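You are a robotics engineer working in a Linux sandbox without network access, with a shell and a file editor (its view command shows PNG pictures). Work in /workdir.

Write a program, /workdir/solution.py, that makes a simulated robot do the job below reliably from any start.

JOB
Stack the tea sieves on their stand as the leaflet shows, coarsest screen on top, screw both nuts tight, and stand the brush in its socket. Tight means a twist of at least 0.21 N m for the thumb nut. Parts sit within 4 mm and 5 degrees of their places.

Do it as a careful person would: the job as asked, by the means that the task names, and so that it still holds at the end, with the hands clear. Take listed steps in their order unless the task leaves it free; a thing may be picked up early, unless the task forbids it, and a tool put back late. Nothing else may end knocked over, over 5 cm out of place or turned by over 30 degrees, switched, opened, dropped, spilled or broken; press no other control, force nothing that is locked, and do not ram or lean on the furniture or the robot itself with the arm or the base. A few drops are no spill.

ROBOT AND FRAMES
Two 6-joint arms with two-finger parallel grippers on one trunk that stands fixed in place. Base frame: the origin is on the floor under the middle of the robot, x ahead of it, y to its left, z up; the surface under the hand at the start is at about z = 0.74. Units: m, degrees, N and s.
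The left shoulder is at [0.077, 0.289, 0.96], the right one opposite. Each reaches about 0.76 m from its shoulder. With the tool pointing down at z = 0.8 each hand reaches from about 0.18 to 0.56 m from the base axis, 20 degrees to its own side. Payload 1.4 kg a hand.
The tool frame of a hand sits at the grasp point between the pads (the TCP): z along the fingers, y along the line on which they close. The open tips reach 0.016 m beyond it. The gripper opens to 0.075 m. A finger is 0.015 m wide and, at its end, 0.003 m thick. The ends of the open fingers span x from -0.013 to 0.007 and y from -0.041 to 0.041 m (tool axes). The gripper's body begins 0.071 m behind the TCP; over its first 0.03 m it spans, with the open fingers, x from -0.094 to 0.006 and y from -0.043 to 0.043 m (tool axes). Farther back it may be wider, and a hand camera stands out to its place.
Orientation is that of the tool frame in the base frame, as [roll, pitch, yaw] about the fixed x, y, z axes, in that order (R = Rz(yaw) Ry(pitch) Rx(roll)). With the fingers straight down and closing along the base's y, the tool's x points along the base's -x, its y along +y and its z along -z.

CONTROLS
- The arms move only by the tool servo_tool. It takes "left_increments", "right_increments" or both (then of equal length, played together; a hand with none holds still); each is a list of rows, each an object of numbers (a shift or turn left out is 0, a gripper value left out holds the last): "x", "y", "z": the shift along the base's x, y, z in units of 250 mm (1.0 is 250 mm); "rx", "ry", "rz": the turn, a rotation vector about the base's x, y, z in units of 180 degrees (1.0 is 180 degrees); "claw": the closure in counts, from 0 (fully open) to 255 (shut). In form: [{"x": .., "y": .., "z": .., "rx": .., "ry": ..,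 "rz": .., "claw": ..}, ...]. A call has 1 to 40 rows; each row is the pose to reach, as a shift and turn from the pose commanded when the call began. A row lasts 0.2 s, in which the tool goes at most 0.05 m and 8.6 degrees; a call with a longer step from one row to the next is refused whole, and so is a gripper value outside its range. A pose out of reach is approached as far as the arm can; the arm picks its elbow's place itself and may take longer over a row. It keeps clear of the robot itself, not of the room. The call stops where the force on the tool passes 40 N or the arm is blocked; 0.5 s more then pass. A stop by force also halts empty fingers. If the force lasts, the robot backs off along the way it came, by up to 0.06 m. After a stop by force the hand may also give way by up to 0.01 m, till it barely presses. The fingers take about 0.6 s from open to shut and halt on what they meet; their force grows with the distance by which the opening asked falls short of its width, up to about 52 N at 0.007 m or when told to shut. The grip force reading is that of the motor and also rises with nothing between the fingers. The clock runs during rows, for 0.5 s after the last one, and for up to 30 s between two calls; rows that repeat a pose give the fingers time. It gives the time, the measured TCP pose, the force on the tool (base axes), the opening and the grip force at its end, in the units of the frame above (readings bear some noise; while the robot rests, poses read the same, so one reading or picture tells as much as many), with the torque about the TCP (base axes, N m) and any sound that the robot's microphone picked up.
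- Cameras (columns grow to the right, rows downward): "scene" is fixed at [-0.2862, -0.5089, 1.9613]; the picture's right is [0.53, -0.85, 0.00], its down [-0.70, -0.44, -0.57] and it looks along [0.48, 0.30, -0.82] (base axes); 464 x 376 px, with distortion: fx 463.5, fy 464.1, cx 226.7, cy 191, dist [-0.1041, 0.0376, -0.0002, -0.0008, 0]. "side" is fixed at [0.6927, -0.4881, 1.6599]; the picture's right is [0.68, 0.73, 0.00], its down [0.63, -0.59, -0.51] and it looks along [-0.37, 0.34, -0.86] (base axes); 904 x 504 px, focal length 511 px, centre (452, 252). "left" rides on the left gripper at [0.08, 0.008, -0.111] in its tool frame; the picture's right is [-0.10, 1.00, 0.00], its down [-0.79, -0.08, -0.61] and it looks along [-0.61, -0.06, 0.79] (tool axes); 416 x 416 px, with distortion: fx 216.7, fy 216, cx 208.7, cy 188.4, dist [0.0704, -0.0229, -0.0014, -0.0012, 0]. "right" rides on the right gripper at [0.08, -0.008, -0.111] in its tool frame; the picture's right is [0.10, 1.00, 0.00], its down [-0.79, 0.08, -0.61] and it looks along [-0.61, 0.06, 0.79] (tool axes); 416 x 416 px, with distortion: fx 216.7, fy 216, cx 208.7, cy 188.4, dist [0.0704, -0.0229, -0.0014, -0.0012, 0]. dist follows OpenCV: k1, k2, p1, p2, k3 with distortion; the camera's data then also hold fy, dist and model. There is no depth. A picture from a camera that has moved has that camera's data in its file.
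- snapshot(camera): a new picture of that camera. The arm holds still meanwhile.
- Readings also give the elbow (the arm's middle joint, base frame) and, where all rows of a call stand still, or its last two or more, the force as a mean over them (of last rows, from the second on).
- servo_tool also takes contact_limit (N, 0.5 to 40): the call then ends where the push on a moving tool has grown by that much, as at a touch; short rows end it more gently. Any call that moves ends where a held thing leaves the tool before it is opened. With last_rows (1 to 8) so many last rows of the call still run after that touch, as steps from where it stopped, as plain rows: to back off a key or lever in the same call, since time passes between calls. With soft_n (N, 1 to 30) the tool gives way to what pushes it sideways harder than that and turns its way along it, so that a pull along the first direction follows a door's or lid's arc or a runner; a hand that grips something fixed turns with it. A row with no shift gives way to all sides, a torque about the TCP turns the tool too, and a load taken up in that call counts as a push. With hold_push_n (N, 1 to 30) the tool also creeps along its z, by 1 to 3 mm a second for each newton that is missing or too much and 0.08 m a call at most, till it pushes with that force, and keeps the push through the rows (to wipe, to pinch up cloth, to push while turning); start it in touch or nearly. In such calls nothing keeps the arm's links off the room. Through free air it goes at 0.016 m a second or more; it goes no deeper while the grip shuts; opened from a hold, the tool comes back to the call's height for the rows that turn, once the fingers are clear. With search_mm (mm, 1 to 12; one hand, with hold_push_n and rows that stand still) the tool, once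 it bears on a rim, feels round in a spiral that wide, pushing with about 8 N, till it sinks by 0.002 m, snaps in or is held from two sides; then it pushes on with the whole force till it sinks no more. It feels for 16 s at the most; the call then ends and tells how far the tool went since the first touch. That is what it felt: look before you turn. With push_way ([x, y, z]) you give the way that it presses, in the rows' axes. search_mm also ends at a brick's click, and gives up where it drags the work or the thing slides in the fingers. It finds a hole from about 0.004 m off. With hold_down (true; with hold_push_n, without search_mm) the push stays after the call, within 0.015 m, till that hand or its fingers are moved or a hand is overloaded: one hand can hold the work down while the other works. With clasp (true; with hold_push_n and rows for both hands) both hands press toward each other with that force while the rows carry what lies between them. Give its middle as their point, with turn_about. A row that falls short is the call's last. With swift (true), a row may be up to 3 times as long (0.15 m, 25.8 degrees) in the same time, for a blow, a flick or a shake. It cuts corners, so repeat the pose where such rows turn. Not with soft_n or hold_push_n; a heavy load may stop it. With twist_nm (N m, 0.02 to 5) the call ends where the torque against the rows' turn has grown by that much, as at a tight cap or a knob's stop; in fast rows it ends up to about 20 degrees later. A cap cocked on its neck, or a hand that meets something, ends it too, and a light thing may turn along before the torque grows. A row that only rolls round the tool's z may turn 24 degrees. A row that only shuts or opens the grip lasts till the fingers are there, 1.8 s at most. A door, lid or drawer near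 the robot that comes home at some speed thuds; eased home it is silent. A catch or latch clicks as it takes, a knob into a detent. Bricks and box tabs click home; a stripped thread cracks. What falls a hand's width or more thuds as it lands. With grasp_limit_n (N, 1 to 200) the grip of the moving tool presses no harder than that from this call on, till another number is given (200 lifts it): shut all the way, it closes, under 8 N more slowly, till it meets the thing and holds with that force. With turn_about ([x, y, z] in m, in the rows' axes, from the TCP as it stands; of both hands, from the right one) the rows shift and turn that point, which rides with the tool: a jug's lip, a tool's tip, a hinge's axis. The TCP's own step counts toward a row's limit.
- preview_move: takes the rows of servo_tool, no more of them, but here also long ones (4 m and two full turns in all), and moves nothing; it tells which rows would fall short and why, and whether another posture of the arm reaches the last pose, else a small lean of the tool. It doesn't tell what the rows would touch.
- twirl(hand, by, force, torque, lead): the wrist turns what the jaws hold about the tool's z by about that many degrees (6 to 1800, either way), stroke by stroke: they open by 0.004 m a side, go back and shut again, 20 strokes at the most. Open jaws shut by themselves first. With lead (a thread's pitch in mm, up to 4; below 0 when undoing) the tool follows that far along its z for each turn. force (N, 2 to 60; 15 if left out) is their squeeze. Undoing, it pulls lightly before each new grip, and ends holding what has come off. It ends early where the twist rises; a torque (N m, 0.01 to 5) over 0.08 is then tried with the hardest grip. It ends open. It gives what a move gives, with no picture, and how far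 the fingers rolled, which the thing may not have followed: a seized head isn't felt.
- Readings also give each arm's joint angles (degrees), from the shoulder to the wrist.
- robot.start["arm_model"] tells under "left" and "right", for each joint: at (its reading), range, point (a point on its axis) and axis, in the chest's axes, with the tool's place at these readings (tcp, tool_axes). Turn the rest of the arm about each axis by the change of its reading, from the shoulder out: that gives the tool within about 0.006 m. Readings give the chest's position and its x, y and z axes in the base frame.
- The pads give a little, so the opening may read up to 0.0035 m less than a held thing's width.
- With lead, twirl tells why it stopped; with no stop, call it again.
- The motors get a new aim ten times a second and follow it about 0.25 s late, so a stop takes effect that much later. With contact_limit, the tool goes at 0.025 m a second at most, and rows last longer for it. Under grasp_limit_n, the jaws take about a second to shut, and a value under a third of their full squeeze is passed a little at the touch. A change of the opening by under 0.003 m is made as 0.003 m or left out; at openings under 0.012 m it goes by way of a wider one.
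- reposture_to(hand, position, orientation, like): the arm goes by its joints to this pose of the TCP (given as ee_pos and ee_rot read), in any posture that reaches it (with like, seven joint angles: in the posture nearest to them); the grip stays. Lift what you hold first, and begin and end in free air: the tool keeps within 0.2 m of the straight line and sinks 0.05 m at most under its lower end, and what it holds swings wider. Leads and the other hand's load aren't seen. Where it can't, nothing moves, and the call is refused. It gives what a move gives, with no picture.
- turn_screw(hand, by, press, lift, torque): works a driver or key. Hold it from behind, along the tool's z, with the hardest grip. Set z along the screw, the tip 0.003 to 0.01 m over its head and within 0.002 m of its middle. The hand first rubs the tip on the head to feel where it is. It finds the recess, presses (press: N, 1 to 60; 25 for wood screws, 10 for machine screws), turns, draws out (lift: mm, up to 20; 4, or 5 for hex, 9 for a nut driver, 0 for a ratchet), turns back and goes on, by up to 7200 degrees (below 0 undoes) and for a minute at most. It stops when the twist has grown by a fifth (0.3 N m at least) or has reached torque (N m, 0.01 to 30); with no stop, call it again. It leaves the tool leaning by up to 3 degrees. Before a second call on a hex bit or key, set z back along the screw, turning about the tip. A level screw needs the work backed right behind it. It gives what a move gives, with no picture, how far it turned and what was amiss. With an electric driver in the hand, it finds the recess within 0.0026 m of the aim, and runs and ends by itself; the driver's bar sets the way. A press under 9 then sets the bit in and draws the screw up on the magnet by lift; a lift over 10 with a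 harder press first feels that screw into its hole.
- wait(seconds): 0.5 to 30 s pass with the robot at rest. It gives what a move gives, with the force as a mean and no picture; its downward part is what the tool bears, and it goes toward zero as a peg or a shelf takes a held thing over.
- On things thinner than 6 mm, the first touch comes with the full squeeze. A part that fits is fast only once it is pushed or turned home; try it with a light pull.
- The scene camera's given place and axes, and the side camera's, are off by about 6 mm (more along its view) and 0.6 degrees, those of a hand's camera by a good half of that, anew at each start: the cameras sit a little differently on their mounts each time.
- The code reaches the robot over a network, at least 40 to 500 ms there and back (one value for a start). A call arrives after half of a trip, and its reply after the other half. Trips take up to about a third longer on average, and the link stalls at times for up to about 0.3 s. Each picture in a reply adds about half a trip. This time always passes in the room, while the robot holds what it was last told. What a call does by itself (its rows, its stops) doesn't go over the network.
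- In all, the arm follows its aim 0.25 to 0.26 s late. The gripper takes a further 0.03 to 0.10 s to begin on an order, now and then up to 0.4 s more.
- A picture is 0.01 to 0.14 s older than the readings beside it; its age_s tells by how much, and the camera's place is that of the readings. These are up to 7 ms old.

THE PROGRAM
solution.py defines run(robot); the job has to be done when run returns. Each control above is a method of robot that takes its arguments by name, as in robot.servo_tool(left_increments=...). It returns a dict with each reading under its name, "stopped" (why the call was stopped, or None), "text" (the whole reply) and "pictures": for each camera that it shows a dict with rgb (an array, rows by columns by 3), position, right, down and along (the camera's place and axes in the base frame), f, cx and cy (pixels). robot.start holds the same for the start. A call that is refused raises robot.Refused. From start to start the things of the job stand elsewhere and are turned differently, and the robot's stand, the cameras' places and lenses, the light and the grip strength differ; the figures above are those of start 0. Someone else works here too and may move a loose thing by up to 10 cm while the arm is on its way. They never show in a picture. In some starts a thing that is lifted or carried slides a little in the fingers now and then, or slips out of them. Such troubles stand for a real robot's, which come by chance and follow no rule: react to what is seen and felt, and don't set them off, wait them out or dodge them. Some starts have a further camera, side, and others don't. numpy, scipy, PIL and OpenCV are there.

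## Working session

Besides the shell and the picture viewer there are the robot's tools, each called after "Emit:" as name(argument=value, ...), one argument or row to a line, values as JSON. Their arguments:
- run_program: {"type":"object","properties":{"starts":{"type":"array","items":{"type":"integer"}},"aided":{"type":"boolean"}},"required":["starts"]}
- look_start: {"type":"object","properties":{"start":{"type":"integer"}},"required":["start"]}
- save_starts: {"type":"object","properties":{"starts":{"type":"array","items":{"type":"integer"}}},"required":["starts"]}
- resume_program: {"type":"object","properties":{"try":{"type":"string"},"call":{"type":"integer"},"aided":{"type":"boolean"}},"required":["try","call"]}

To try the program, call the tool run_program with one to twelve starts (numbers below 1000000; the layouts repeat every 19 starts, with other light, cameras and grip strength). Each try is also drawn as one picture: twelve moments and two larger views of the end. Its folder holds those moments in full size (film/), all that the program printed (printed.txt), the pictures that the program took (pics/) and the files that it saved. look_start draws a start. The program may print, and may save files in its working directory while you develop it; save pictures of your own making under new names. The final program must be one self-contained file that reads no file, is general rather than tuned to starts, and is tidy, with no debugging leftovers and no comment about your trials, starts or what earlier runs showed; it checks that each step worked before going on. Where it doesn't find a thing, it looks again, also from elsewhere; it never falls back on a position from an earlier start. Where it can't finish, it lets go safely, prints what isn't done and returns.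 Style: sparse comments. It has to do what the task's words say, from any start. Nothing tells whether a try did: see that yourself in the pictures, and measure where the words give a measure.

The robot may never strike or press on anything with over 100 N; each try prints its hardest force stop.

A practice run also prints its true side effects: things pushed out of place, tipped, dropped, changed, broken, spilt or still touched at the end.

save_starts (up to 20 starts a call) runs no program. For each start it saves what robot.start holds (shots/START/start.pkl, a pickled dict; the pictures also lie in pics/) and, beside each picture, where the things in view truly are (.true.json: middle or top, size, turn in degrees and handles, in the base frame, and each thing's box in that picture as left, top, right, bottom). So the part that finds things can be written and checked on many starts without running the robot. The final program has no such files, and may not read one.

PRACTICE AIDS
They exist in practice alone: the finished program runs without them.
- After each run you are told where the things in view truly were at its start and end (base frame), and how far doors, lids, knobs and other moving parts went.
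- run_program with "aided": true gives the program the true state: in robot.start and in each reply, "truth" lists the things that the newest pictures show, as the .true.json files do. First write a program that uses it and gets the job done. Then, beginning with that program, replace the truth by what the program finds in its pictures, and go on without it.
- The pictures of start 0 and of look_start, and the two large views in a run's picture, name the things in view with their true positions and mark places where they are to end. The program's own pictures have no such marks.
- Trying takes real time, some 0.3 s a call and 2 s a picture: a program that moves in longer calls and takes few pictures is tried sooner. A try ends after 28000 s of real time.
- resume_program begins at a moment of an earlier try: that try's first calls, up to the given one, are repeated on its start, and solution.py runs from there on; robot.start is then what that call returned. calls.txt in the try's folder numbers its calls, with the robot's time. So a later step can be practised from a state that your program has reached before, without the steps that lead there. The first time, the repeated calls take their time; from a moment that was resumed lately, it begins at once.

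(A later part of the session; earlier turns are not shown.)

```bash
cd /workdir; cat shots/9/pics/*.true.json | head -c 6000; echo; python3 -c "
import pickle, json, numpy as np
from PIL import Image
for i in range(9,19):
    s=pickle.load(open(f'shots/{i}/start.pkl','rb'))
    th={}
    for c in s['pictures']:
        for t in json.load(open(f'shots/{i}/pics/000_{c}.true.json'))['things']:
            th[(t['name'],tuple(t.get('centre',())))]=t
    print('==',i,list(s['pictures']), s['left_ee_pos'], s['right_ee_pos'], s['chest position'], s['pictures']['scene']['position'], s['pictures']['scene']['rgb'].shape)
    print('; '.join(f'{k[0]} {k[1]} {th[k].get(\"yaw\")}' for k in sorted(th)))
"
```

```text
{"time_s": 0.0, "things": [{"name": "sieve stand", "centre": [0.527, -0.062, 0.825], "size": [0.2, 0.13, 0.17], "yaw": -91.0, "tilt": 0, "foot_top_z": [0.74, 0.91], "box": [-24, 206, 49, 285]}, {"name": "catch pan", "centre": [0.551, 0.291, 0.759], "size": [0.102, 0.102, 0.03], "yaw": 90.0, "tilt": 0, "foot_top_z": [0.744, 0.774], "box": [154, 211, 181, 254]}, {"name": "sieve ring", "centre": [0.419, 0.291, 0.765], "size": [0.102, 0.102, 0.042], "yaw": 90.0, "tilt": 0, "foot_top_z": [0.744, 0.786], "box": [101, 155, 169, 212]}, {"name": "fine screen", "centre": [0.421, -0.398, 0.756], "size": [0.091, 0.091, 0.024], "yaw": 90.0, "tilt": 0, "foot_top_z": [0.744, 0.768]}, {"name": "sieve ring", "centre": [0.419, 0.159, 0.765], "size": [0.102, 0.102, 0.042], "yaw": 90.0, "tilt": 0, "foot_top_z": [0.744, 0.786], "box": [16, 160, 96, 220]}, {"name": "medium screen", "centre": [0.546, -0.271, 0.756], "size": [0.091, 0.091, 0.024], "yaw": 110.0, "tilt": 0, "foot_top_z": [0.744, 0.768]}, {"name": "sieve ring", "centre": [0.551, 0.159, 0.765], "size": [0.102, 0.102, 0.042], "yaw":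 90.0, "tilt": 0, "foot_top_z": [0.744, 0.786], "box": [59, 218, 98, 250]}, {"name": "coarse screen", "centre": [0.42, -0.272, 0.756], "size": [0.091, 0.091, 0.024], "yaw": 130.0, "tilt": 0, "foot_top_z": [0.744, 0.768]}, {"name": "sieve lid", "centre": [0.546, -0.396, 0.761], "size": [0.102, 0.102, 0.034], "yaw": 90.0, "tilt": 0, "foot_top_z": [0.744, 0.778]}, {"name": "clamp bar", "centre": [0.403, -0.063, 0.761], "size": [0.192, 0.038, 0.01], "yaw": -85.0, "tilt": 0, "foot_top_z": [0.756, 0.766], "box": [-24, 177, -12, 193]}, {"name": "screen brush", "centre": [0.354, -0.152, 0.794], "size": [0.02, 0.02, 0.101], "yaw": 95.0, "tilt": 0, "foot_top_z": [0.744, 0.845]}, {"name": "thumb nut", "centre": [0.342, 0.008, 0.752], "size": [0.03, 0.03, 0.016], "yaw": 95.0, "tilt": 0, "foot_top_z": [0.744, 0.76]}, {"name": "thumb nut", "centre": [0.348, -0.062, 0.752], "size": [0.03, 0.03, 0.016], "yaw": 95.0, "tilt": 0, "foot_top_z": [0.744, 0.76]}, {"name": "ring tray", "centre": [0.485, 0.225, 0.746], "size": [0.275, 0.275, 0.013], "yaw": -90.0, "tilt": 0, "foot_top_z": [0.74, 0.753], "box": [-1, 137, 193, 254]}, {"name": "screen tray", "centre": [0.483, -0.335, 0.746], "size": [0.265, 0.265, 0.013], "yaw": -90.0, "tilt": 0, "foot_top_z": [0.74, 0.753]}, {"name": "green t-shirt", "centre": [0.667, 0.502, 0.777], "corners": [[0.571, 0.477, 0.747], [0.596, 0.394, 0.748], [0.779, 0.521, 0.75], [0.736, 0.605, 0.746]], "top_z": 0.876, "own_corners": [[0.657, 0.419, 0.742], [0.639, 0.509, 0.742], [0.768, 0.519, 0.741], [0.592, 0.445, 0.741]], "lies_open": 0.17, "neck": [0.736, 0.59, 0.747], "box": [207, 230, 279, 273]}]}{"time_s": 0.0, "things": [{"name": "sieve stand", "centre": [0.527, -0.062, 0.825], "size": [0.2, 0.13, 0.17], "yaw": -91.0, "tilt": 0, "foot_top_z": [0.74, 0.91], "box":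 [346, 201, 440, 303]}, {"name": "catch pan", "centre": [0.551, 0.291, 0.759], "size": [0.102, 0.102, 0.03], "yaw": 90.0, "tilt": 0, "foot_top_z": [0.744, 0.774]}, {"name": "sieve ring", "centre": [0.419, 0.291, 0.765], "size": [0.102, 0.102, 0.042], "yaw": 90.0, "tilt": 0, "foot_top_z": [0.744, 0.786]}, {"name": "fine screen", "centre": [0.421, -0.398, 0.756], "size": [0.091, 0.091, 0.024], "yaw": 90.0, "tilt": 0, "foot_top_z": [0.744, 0.768], "box": [231, 169, 263, 207]}, {"name": "sieve ring", "centre": [0.419, 0.159, 0.765], "size": [0.102, 0.102, 0.042], "yaw": 90.0, "tilt": 0, "foot_top_z": [0.744, 0.786]}, {"name": "medium screen", "centre": [0.546, -0.271, 0.756], "size": [0.091, 0.091, 0.024], "yaw": 110.0, "tilt": 0, "foot_top_z": [0.744, 0.768]}, {"name": "sieve ring", "centre": [0.551, 0.159, 0.765], "size": [0.102, 0.102, 0.042], "yaw": 90.0, "tilt": 0, "foot_top_z": [0.744, 0.786]}, {"name": "coarse screen", "centre": [0.42, -0.272, 0.756], "size": [0.091, 0.091, 0.024], "yaw": 130.0, "tilt": 0, "foot_top_z": [0.744, 0.768], "box": [295, 167, 347, 206]}, {"name": "sieve lid", "centre": [0.546, -0.396, 0.761], "size": [0.102, 0.102, 0.034], "yaw": 90.0, "tilt": 0, "foot_top_z": [0.744, 0.778], "box": [226, 217, 263, 249]}, {"name": "clamp bar", "centre": [0.403, -0.063, 0.761], "size": [0.192, 0.038, 0.01], "yaw": -85.0, "tilt": 0, "foot_top_z": [0.756, 0.766], "box": [383, 176, 440, 197]}, {"name": "screen brush", "centre": [0.354, -0.152, 0.794], "size": [0.02, 0.02, 0.101], "yaw": 95.0, "tilt": 0, "foot_top_z": [0.744, 0.845], "box": [407, 158, 440, 187]}, {"name": "thumb nut", "centre": [0.342, 0.008, 0.752], "size": [0.03, 0.03, 0.016], "yaw": 95.0, "tilt": 0, "foot_top_z": [0.744, 0.76]}, {"name": "thumb nut", "centre": [0.348, -0.062, 0.752], "size":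 [0.03, 0.03, 0.016], "yaw": 95.0, "tilt": 0, "foot_top_z": [0.744, 0.76]}, {"name": "ring tray", "centre": [0.485, 0.225, 0.746], "size": [0.275, 0.275, 0.013], "yaw": -90.0, "tilt": 0, "foot_top_z": [0.74, 0.753]}, {"name": "screen tray", "centre": [0.483, -0.335, 0.746], "size": [0.265, 0.265, 0.013], "yaw": -90.0, "tilt": 0, "foot_top_z": [0.74, 0.753], "box": [216, 154, 375, 255]}, {"name": "green t-shirt", "centre": [0.667, 0.502, 0.777], "corners": [[0.571, 0.477, 0.747], [0.596, 0.394, 0.748], [0.779, 0.521, 0.75], [0.736, 0.605, 0.746]], "top_z": 0.876, "own_corners": [[0.657, 0.419, 0.742], [0.639, 0.509, 0.742], [0.768, 0.519, 0.741], [0.592, 0.445, 0.741]], "lies_open": 0.17, "neck": [0.736, 0.59, 0.747]}]}{"time_s": 0.0, "things": [{"name": "sieve stand", "centre": [0.527, -0.062, 0.825], "size": [0.2, 0.13, 0.17], "yaw": -91.0, "tilt": 0, "foot_top_z": [0.74, 0.91], "box": [214, 125, 275, 220]}, {"name": "catch pan", "centre": [0.551, 0.291, 0.759], "size": [0.102, 0.102, 0.03], "yaw": 90.0, "tilt": 0, "foot_top_z": [0.744, 0.774], "box": [209, 95, 240, 120]}, {"name": "sieve ring", "centre": [0.419, 0.291, 0.765], "size": [0.102, 0.102, 0.042], "yaw": 90.0, "tilt": 0, "foot_top_z": [0.744, 0.786], "box": [170, 96, 201, 124]}, {"name": "fine screen", "centre": [0.421, -0.3
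== 9 ['scene', 'right', 'left', 'side'] [0.285, 0.4243, 0.9611] [0.2329, -0.4994, 0.9629] [0.0, 0.0002, 0.9598] [ 0.3297 -0.7584  1.6043] (376, 464, 3)
catch pan (0.551, 0.291, 0.759) 90.0; clamp bar (0.403, -0.063, 0.761) -85.0; coarse screen (0.42, -0.272, 0.756) 130.0; fine screen (0.421, -0.398, 0.756) 90.0; green t-shirt (0.667, 0.502, 0.777) None; medium screen (0.546, -0.271, 0.756) 110.0; ring tray (0.485, 0.225, 0.746) -90.0; screen brush (0.354, -0.152, 0.794) 95.0; screen tray (0.483, -0.335, 0.746) -90.0; sieve lid (0.546, -0.396, 0.761) 90.0; sieve ring (0.419, 0.159, 0.765) 90.0; sieve ring (0.419, 0.291, 0.765) 90.0; sieve ring (0.551, 0.159, 0.765) 90.0; sieve stand (0.527, -0.062, 0.825) -91.0; thumb nut (0.342, 0.008, 0.752) 95.0; thumb nut (0.348, -0.062, 0.752) 95.0
== 10 ['scene', 'right', 'left', 'side'] [0.3049, 0.1328, 1.0001] [0.2611, -0.0772, 1.0129] [-0.0, 0.0001, 0.9601] [ 0.6587 -0.5653  1.5937] (376, 464, 3)
catch pan (0.501, 0.391, 0.759) 90.0; clamp bar (0.36, 0.04, 0.761) -90.0; clamp tray (0.335, 0.04, 0.752) -90.0; coarse screen (0.373, -0.186, 0.756) 134.0; fine screen (0.381, -0.311, 0.756) 94.0; medium screen (0.498, -0.178, 0.756) 114.0; ring tray (0.435, 0.325, 0.746) -90.0; screen brush (0.304, -0.045, 0.794) 90.0; screen tray (0.44, -0.244, 0.746) -86.0; sieve lid (0.506, -0.302, 0.761) 94.0; sieve ring (0.369, 0.259, 0.765) 90.0; sieve ring (0.369, 0.391, 0.765) 90.0; sieve ring (0.501, 0.259, 0.765) 90.0; sieve stand (0.49, 0.033, 0.825) -82.0; thumb nut (0.305, 0.045, 0.752) 90.0; thumb nut (0.305, 0.115, 0.752) 90.0
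== 11 ['scene', 'right', 'left', 'side'] [0.3272, 0.2162, 0.9638] [0.318, -0.0979, 0.9627] [0.0001, 0.0001, 0.9599] [0.878  0.6533 1.534 ] (376, 464, 3)
catch pan (0.551, 0.441, 0.759) 90.0; clamp bar (0.41, 0.09, 0.761) -90.0; clamp tray (0.385, 0.09, 0.752) -90.0; coarse screen (0.415, -0.129, 0.756) 132.0; fine screen (0.42, -0.254, 0.756) 92.0; medium screen (0.541, -0.124, 0.756) 112.0; ring tray (0.485, 0.375, 0.746) -90.0; screen brush (0.354, 0.005, 0.794) 90.0; screen tray (0.48, -0.189, 0.746) -88.0; sieve lid (0.544, -0.249, 0.761) 92.0; sieve ring (0.419, 0.309, 0.765) 90.0; sieve ring (0.419, 0.441, 0.765) 90.0; sieve ring (0.551, 0.309, 0.765) 90.0; sieve stand (0.547, 0.115, 0.825) -92.0; thumb nut (0.355, 0.095, 0.752) 90.0; thumb nut (0.355, 0.165, 0.752) 90.0
== 12 ['scene', 'right', 'left', 'side'] [0.3484, 0.1892, 0.9637] [0.3019, -0.1417, 1.0123] [-0.0001, 0.0001, 0.96] [-0.2474 -0.5351  1.9613] (376, 464, 3)
catch pan (0.456, 0.385, 0.759) 88.0; clamp bar (0.31, 0.04, 0.761) -90.0; clamp tray (0.285, 0.04, 0.752) -90.0; coarse screen (0.318, -0.196, 0.756) 130.0; fine screen (0.318, -0.322, 0.756) 90.0; medium screen (0.444, -0.197, 0.756) 110.0; ring tray (0.387, 0.322, 0.746) -92.0; screen brush (0.254, -0.045, 0.794) 90.0; screen tray (0.381, -0.259, 0.746) -90.0; sieve lid (0.442, -0.321, 0.761) 90.0; sieve ring (0.319, 0.259, 0.765) 88.0; sieve ring (0.324, 0.391, 0.765) 88.0; sieve ring (0.451, 0.254, 0.765) 88.0; sieve stand (0.458, 0.045, 0.825) -92.0; thumb nut (0.255, 0.045, 0.752) 90.0; thumb nut (0.255, 0.115, 0.752) 90.0
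== 13 ['scene', 'right', 'left', 'side'] [0.3053, 0.1361, 0.963] [0.253, -0.099, 1.0083] [-0.0, 0.0001, 0.9597] [ 0.8316 -0.7733  1.7983] (376, 464, 3)
catch pan (0.457, 0.377, 0.759) 88.0; clamp bar (0.31, 0.04, 0.761) -90.0; clamp tray (0.285, 0.04, 0.752) -90.0; coarse screen (0.33, -0.175, 0.756) 129.0; fine screen (0.328, -0.301, 0.756) 89.0; medium screen (0.456, -0.178, 0.756) 109.0; ring tray (0.389, 0.313, 0.746) -92.0; screen brush (0.254, -0.045, 0.794) 90.0; screen tray (0.392, -0.239, 0.746) -91.0; sieve lid (0.453, -0.303, 0.761) 89.0; sieve ring (0.321, 0.249, 0.765) 88.0; sieve ring (0.325, 0.381, 0.765) 88.0; sieve ring (0.453, 0.245, 0.765) 88.0; sieve stand (0.438, 0.019, 0.825) -85.0; thumb nut (0.255, 0.045, 0.752) 90.0; thumb nut (0.255, 0.115, 0.752) 90.0
== 14 ['scene', 'right', 'left', 'side'] [0.3693, 0.1973, 0.9637] [0.3513, -0.1786, 0.9622] [0.0001, 0.0002, 0.96] [-0.5475 -1.0856  1.8306] (376, 464, 3)
catch pan (0.451, 0.391, 0.759) 90.0; clamp bar (0.306, 0.036, 0.761) -91.0; clamp tray (0.281, 0.036, 0.752) -91.0; coarse screen (0.317, -0.205, 0.756) 132.0; fine screen (0.321, -0.331, 0.756) 92.0; medium screen (0.443, -0.202, 0.756) 112.0; ring tray (0.385, 0.325, 0.746) -90.0; screen brush (0.248, -0.048, 0.794) 89.0; screen tray (0.382, -0.266, 0.746) -88.0; sieve lid (0.445, -0.326, 0.761) 92.0; sieve ring (0.319, 0.259, 0.765) 90.0; sieve ring (0.319, 0.391, 0.765) 90.0; sieve ring (0.451, 0.259, 0.765) 90.0; sieve stand (0.442, 0.023, 0.825) -93.0; thumb nut (0.251, 0.042, 0.752) 89.0; thumb nut (0.252, 0.112, 0.752) 89.0
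== 15 ['scene', 'right', 'left', 'side'] [0.3212, 0.0961, 0.9626] [0.3037, -0.1396, 0.9631] [0.0001, 0.0002, 0.9602] [0.6231 0.6216 1.5697] (376, 464, 3)
catch pan (0.556, 0.351, 0.759) 94.0; clamp bar (0.41, -0.01, 0.761) -90.0; clamp tray (0.385, -0.01, 0.752) -90.0; coarse screen (0.411, -0.259, 0.756) 139.0; fine screen (0.429, -0.383, 0.756) 99.0; medium screen (0.535, -0.24, 0.756) 119.0; ring tray (0.495, 0.28, 0.746) -86.0; screen brush (0.354, -0.095, 0.794) 90.0; screen tray (0.482, -0.312, 0.746) -81.0; sieve lid (0.552, -0.364, 0.761) 99.0; sieve ring (0.424, 0.341, 0.765) 94.0; sieve ring (0.434, 0.209, 0.765) 94.0; sieve ring (0.566, 0.219, 0.765) 94.0; sieve stand (0.533, -0.012, 0.825) -88.0; thumb nut (0.355, -0.005, 0.752) 90.0; thumb nut (0.355, 0.065, 0.752) 90.0
== 16 ['scene', 'right', 'left', 'side'] [0.2851, 0.1745, 1.0033] [0.2662, -0.0624, 0.9637] [0.0, -0.0, 0.9601] [0.7555 0.6653 1.4496] (376, 464, 3)
catch pan (0.407, 0.395, 0.759) 88.0; clamp bar (0.252, 0.033, 0.761) -88.0; clamp tray (0.227, 0.033, 0.752) -88.0; coarse screen (0.277, -0.179, 0.756) 132.0; fine screen (0.282, -0.304, 0.756) 92.0; medium screen (0.403, -0.174, 0.756) 112.0; ring tray (0.339, 0.332, 0.746) -92.0; screen brush (0.198, -0.053, 0.794) 92.0; screen tray (0.342, -0.239, 0.746) -88.0; sieve lid (0.407, -0.298, 0.761) 92.0; sieve ring (0.27, 0.269, 0.765) 88.0; sieve ring (0.275, 0.4, 0.765) 88.0; sieve ring (0.402, 0.263, 0.765) 88.0; sieve stand (0.453, 0.101, 0.825) 3.0; thumb nut (0.195, 0.107, 0.752) 92.0; thumb nut (0.197, 0.037, 0.752) 92.0
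== 17 ['scene', 'right', 'left', 'side'] [0.2623, 0.0743, 0.9923] [0.3125, -0.2409, 0.9632] [0.0001, 0.0001, 0.96] [0.7586 0.4918 1.6136] (376, 464, 3)
catch pan (0.516, 0.292, 0.759) 86.0; clamp bar (0.36, -0.06, 0.761) -90.0; clamp tray (0.335, -0.06, 0.752) -90.0; coarse screen (0.382, -0.29, 0.756) 127.0; fine screen (0.376, -0.415, 0.756) 87.0; medium screen (0.507, -0.296, 0.756) 107.0; ring tray (0.446, 0.23, 0.746) -94.0; screen brush (0.304, -0.145, 0.794) 90.0; screen tray (0.441, -0.356, 0.746) -93.0; sieve lid (0.501, -0.42, 0.761) 87.0; sieve ring (0.376, 0.168, 0.765) 86.0; sieve ring (0.384, 0.3, 0.765) 86.0; sieve ring (0.508, 0.16, 0.765) 86.0; sieve stand (0.503, -0.043, 0.825) -89.0; thumb nut (0.305, -0.055, 0.752) 90.0; thumb nut (0.305, 0.015, 0.752) 90.0
== 18 ['scene', 'right', 'left', 'side'] [0.2913, 0.1639, 1.0094] [0.3042, -0.1356, 1.0167] [0.0001, 0.0001, 0.96] [ 0.4255 -0.7244  1.4934] (376, 464, 3)
catch pan (0.551, 0.391, 0.759) 90.0; clamp bar (0.41, 0.04, 0.761) -90.0; clamp tray (0.385, 0.04, 0.752) -90.0; coarse screen (0.419, -0.185, 0.756) 132.0; fine screen (0.424, -0.311, 0.756) 92.0; medium screen (0.545, -0.181, 0.756) 112.0; ring tray (0.485, 0.325, 0.746) -90.0; screen brush (0.354, -0.045, 0.794) 90.0; screen tray (0.484, -0.246, 0.746) -88.0; sieve lid (0.548, -0.306, 0.761) 92.0; sieve ring (0.419, 0.259, 0.765) 90.0; sieve ring (0.419, 0.391, 0.765) 90.0; sieve ring (0.551, 0.259, 0.765) 90.0; sieve stand (0.547, 0.028, 0.825) -85.0; thumb nut (0.355, 0.045, 0.752) 90.0; thumb nut (0.355, 0.115, 0.752) 90.0
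```

View /workdir/tmp/scenes0.png

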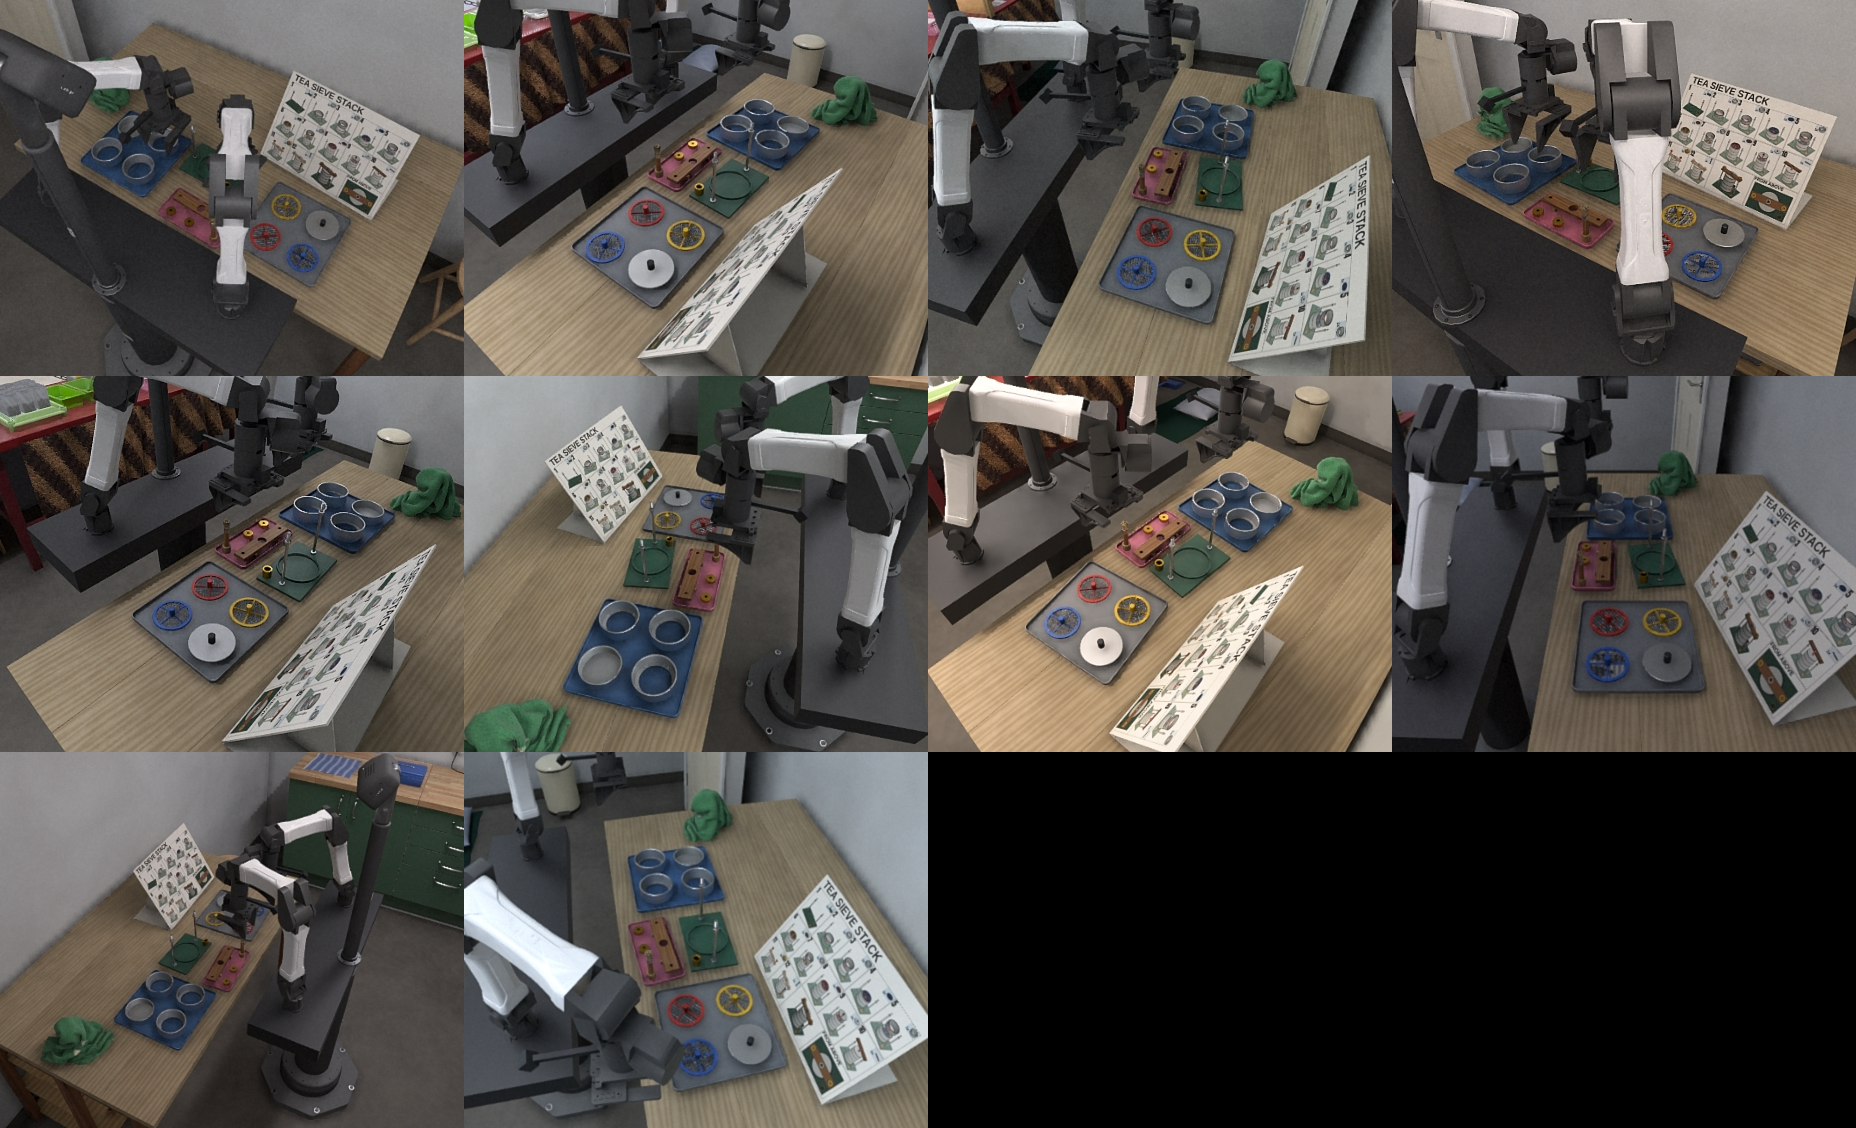

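View /workdir/tmp/scenes1.png

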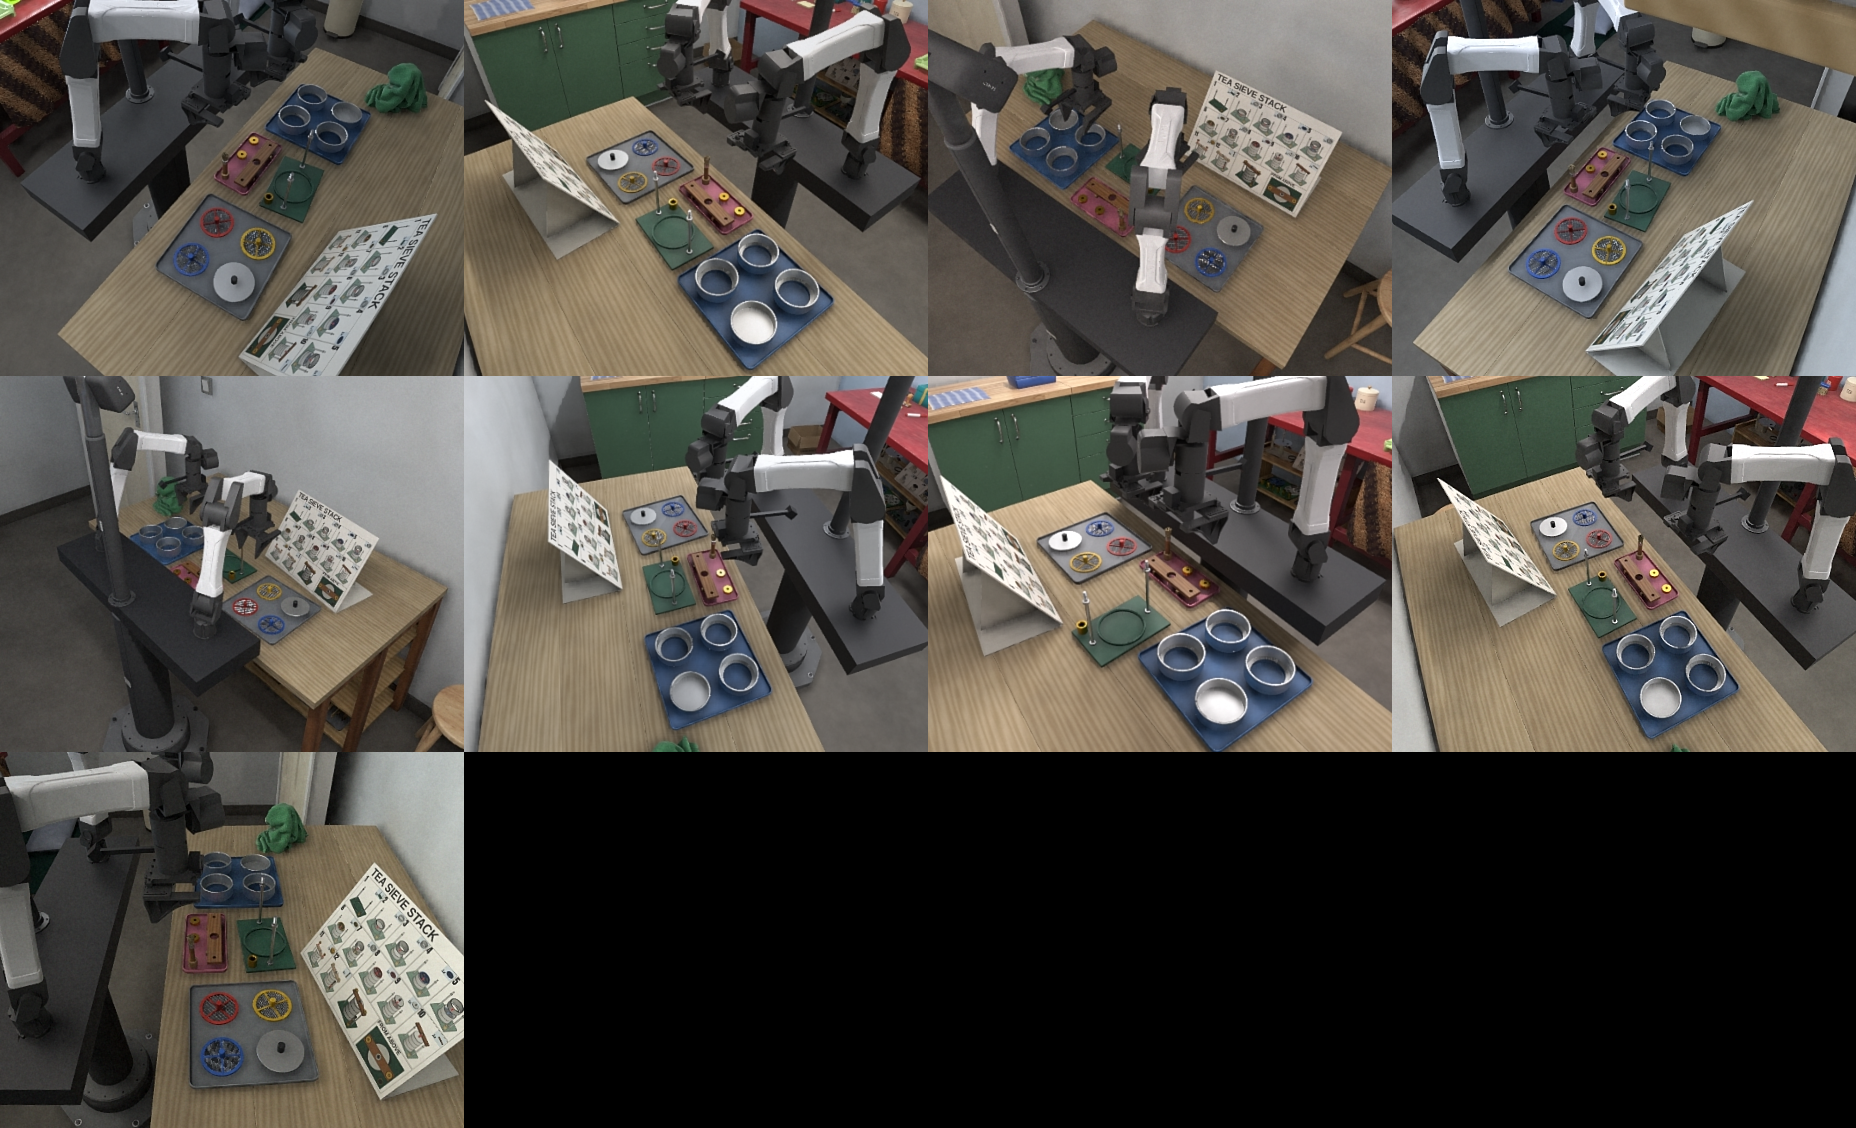

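```bash
cd /workdir; python3 -c "
from PIL import Image
import pickle
for i in range(19):
    s=pickle.load(open(f'shots/{i}/start.pkl','rb'))
    p=s['pictures']['side']; print(i,p['position'],p['along'],p['f'],p['rgb'].shape, s['pictures']['left']['f'], s['pictures']['left']['cx'], s['pictures']['left']['rgb'].shape,s['pictures']['left']['dist'])
W=Image.new('RGB',(904*2,504*3))
for j,i in enumerate([1,2,3,5,8,16]):
    W.paste(Image.open(f'shots/{i}/pics/000_side.png'),((j%2)*904,(j//2)*504))
W.save('tmp/sides.png')
"
```

```text
0 [ 0.6927 -0.4881  1.6599] [-0.3697  0.344  -0.8631] 510.9 (504, 904, 3) 216.7 208.7 (416, 416, 3) [ 0.0704 -0.0229 -0.0014 -0.0012  0.    ]
1 [ 0.1954 -0.7278  1.4376] [ 0.2534  0.7325 -0.6319] 638.9 (504, 904, 3) 216.7 208.7 (416, 416, 3) [ 0.0704 -0.0229 -0.0014 -0.0012  0.    ]
2 [0.2871 0.8293 1.5289] [ 0.1148 -0.673  -0.7307] 530.4 (504, 904, 3) 216.7 208.7 (416, 416, 3) [ 0.0704 -0.0229 -0.0014 -0.0012  0.    ]
3 [-0.0594  1.4147  1.8692] [ 0.2381 -0.7665 -0.5964] 692.4 (504, 904, 3) 216.7 208.7 (416, 416, 3) [ 0.0704 -0.0229 -0.0014 -0.0012  0.    ]
4 [ 0.1462 -1.0678  1.6036] [ 0.1863  0.7742 -0.6049] 692.4 (504, 904, 3) 216.7 208.7 (416, 416, 3) [ 0.0704 -0.0229 -0.0014 -0.0012  0.    ]
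5 [0.1252 1.4074 1.8266] [ 0.2033 -0.7904 -0.5779] 692.4 (504, 904, 3) 216.7 208.7 (416, 416, 3) [ 0.0704 -0.0229 -0.0014 -0.0012  0.    ]
6 [ 0.1247 -0.1187  1.8141] [ 0.2587  0.1587 -0.9528] 692.4 (504, 904, 3) 216.7 208.7 (416, 416, 3) [ 0.0704 -0.0229 -0.0014 -0.0012  0.    ]
7 [ 0.6838 -0.584   1.9932] [-0.2425  0.4038 -0.8821] 692.4 (504, 904, 3) 216.7 208.7 (416, 416, 3) [ 0.0704 -0.0229 -0.0014 -0.0012  0.    ]
8 [0.8861 0.6834 1.564 ] [-0.401  -0.5567 -0.7275] 556.4 (504, 904, 3) 216.7 208.7 (416, 416, 3) [ 0.0704 -0.0229 -0.0014 -0.0012  0.    ]
9 [-0.3069 -1.3605  1.8111] [ 0.4513  0.7082 -0.543 ] 692.4 (504, 904, 3) 216.7 208.7 (416, 416, 3) [ 0.0704 -0.0229 -0.0014 -0.0012  0.    ]
10 [0.0483 0.117  2.1682] [ 0.2714 -0.0648 -0.9603] 692.4 (504, 904, 3) 216.7 208.7 (416, 416, 3) [ 0.0704 -0.0229 -0.0014 -0.0012  0.    ]
11 [ 0.0827 -0.1588  2.1749] [ 0.2882  0.1268 -0.9491] 692.4 (504, 904, 3) 216.7 208.7 (416, 416, 3) [ 0.0704 -0.0229 -0.0014 -0.0012  0.    ]
12 [ 0.7424 -0.3948  1.685 ] [-0.388   0.2838 -0.8769] 525.4 (504, 904, 3) 216.7 208.7 (416, 416, 3) [ 0.0704 -0.0229 -0.0014 -0.0012  0.    ]
13 [ 0.1167 -0.1899  1.8113] [ 0.2629  0.1399 -0.9546] 692.4 (504, 904, 3) 216.7 208.7 (416, 416, 3) [ 0.0704 -0.0229 -0.0014 -0.0012  0.    ]
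14 [ 0.1144 -0.7244  1.4268] [ 0.2708  0.6962 -0.6648] 692.4 (504, 904, 3) 216.7 208.7 (416, 416, 3) [ 0.0704 -0.0229 -0.0014 -0.0012  0.    ]
15 [-6.0000e-04 -1.3556e+00  1.8396e+00] [ 0.3191  0.745  -0.5858] 692.4 (504, 904, 3) 216.7 208.7 (416, 416, 3) [ 0.0704 -0.0229 -0.0014 -0.0012  0.    ]
16 [ 0.076  -0.6988  1.4495] [ 0.2798  0.7129 -0.6431] 600.6 (504, 904, 3) 216.7 208.7 (416, 416, 3) [ 0.0704 -0.0229 -0.0014 -0.0012  0.    ]
17 [ 0.1142 -0.3593  1.8095] [ 0.2799  0.1519 -0.9479] 541.8 (504, 904, 3) 216.7 208.7 (416, 416, 3) [ 0.0704 -0.0229 -0.0014 -0.0012  0.    ]
18 [0.748  0.7349 1.4935] [-0.2637 -0.6913 -0.6728] 527.3 (504, 904, 3) 216.7 208.7 (416, 416, 3) [ 0.0704 -0.0229 -0.0014 -0.0012  0.    ]
```

View /workdir/tmp/sides.png

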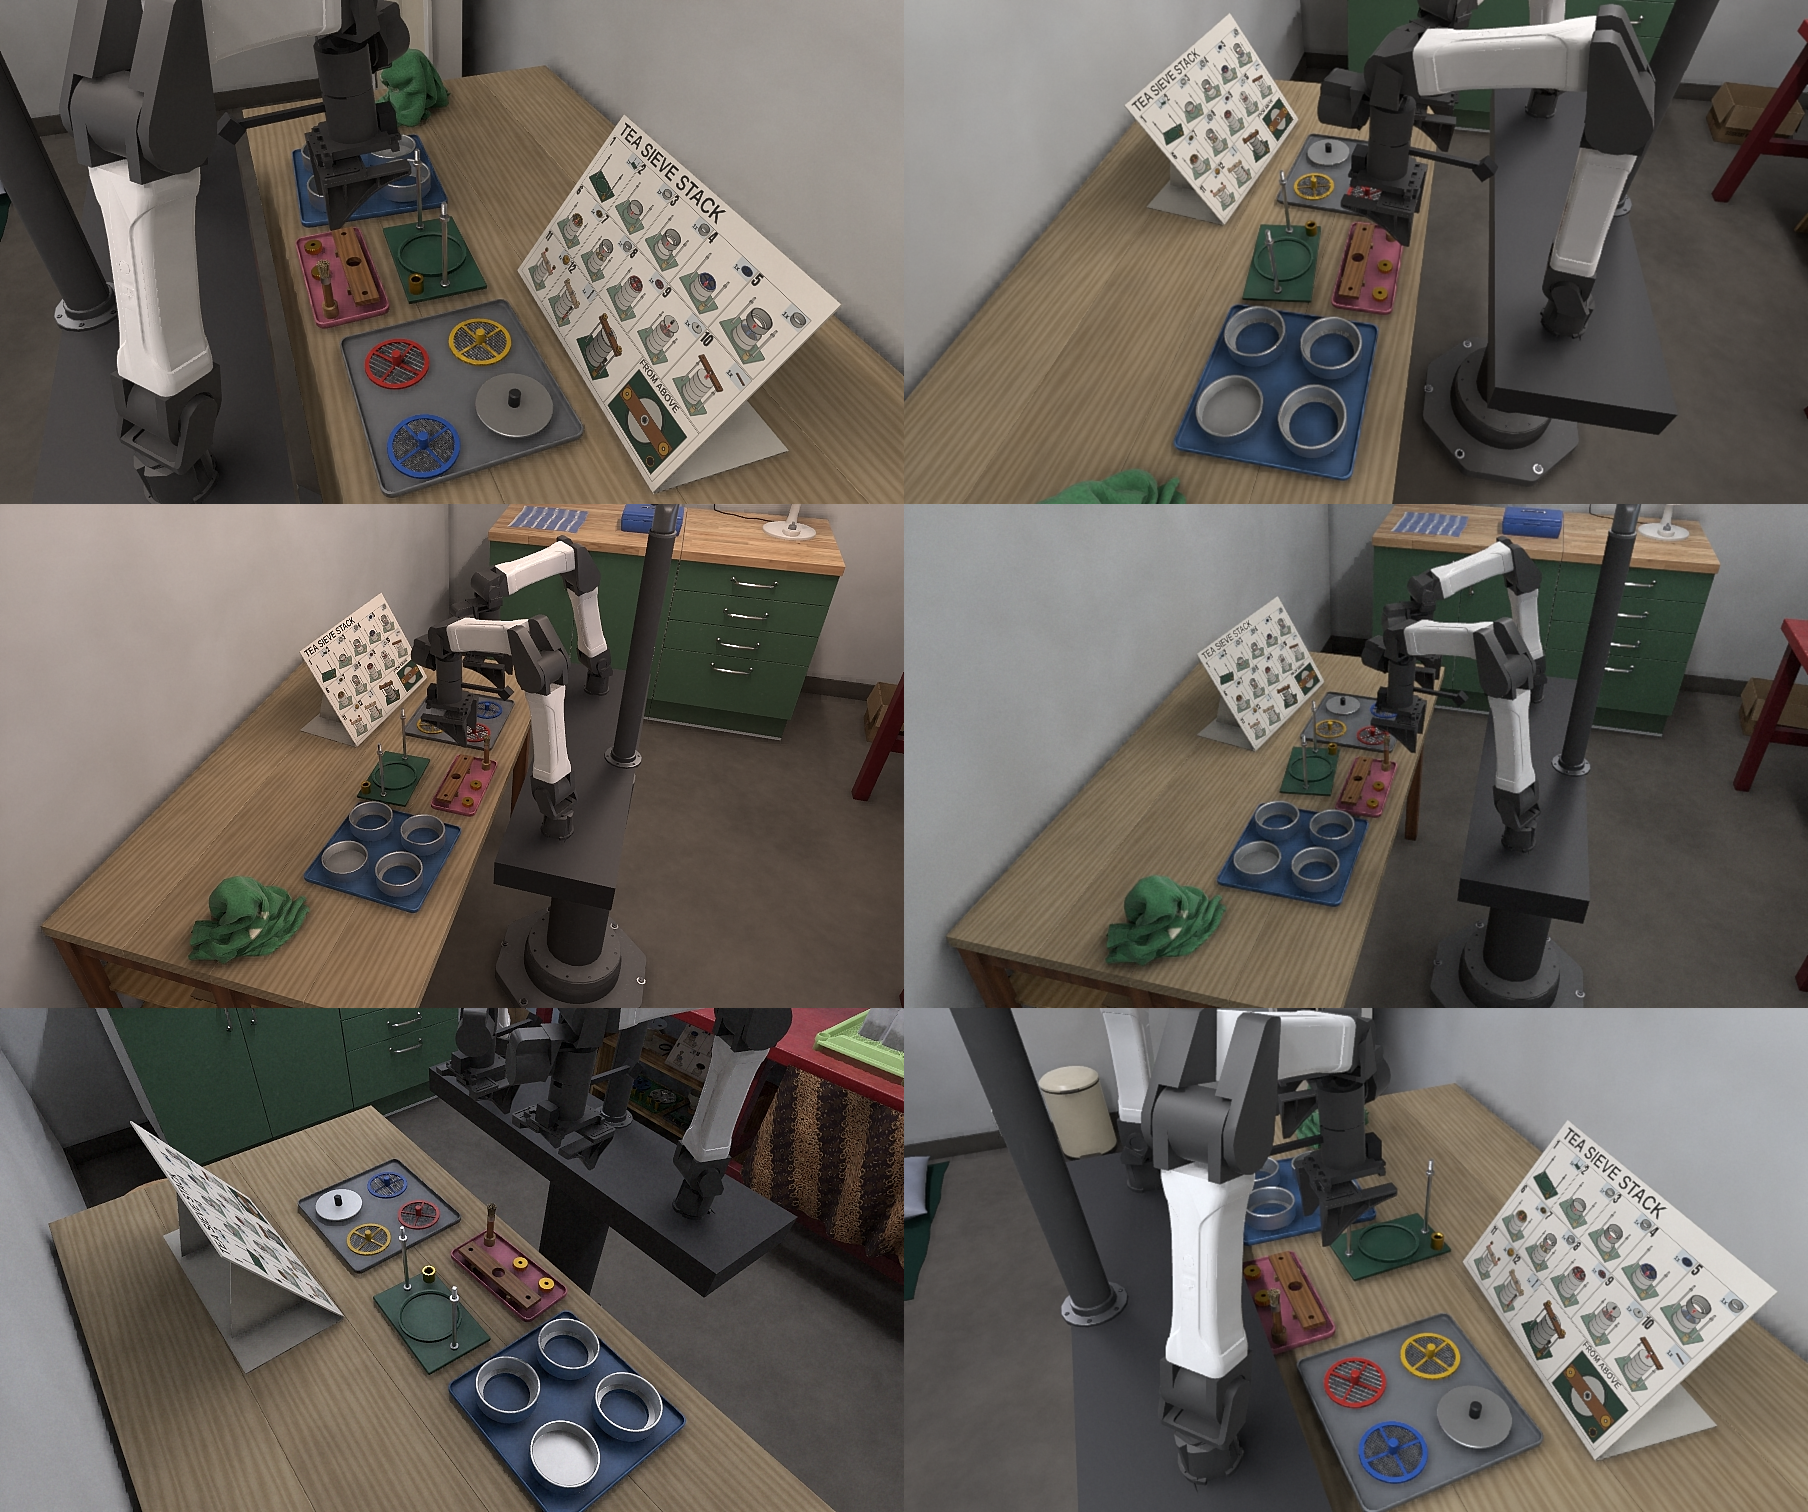

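```bash
cd /workdir; python3 -c "
import cv2, numpy as np
im=cv2.imread('shots/1/pics/000_side.png')
src=np.float32([[624,115],[840,303],[654,491],[519,270]])
dst=np.float32([[0,0],[1500,0],[1500,1100],[0,1100]])
H=cv2.getPerspectiveTransform(src,dst)
cv2.imwrite('tmp/leaf.png',cv2.warpPerspective(im,H,(1500,1100),flags=cv2.INTER_CUBIC))
c=im[130:500,280:600]
cv2.imwrite('tmp/parts.png',cv2.resize(c,None,fx=3.5,fy=3.5,interpolation=cv2.INTER_CUBIC))
"
```

```text
(no output)
```

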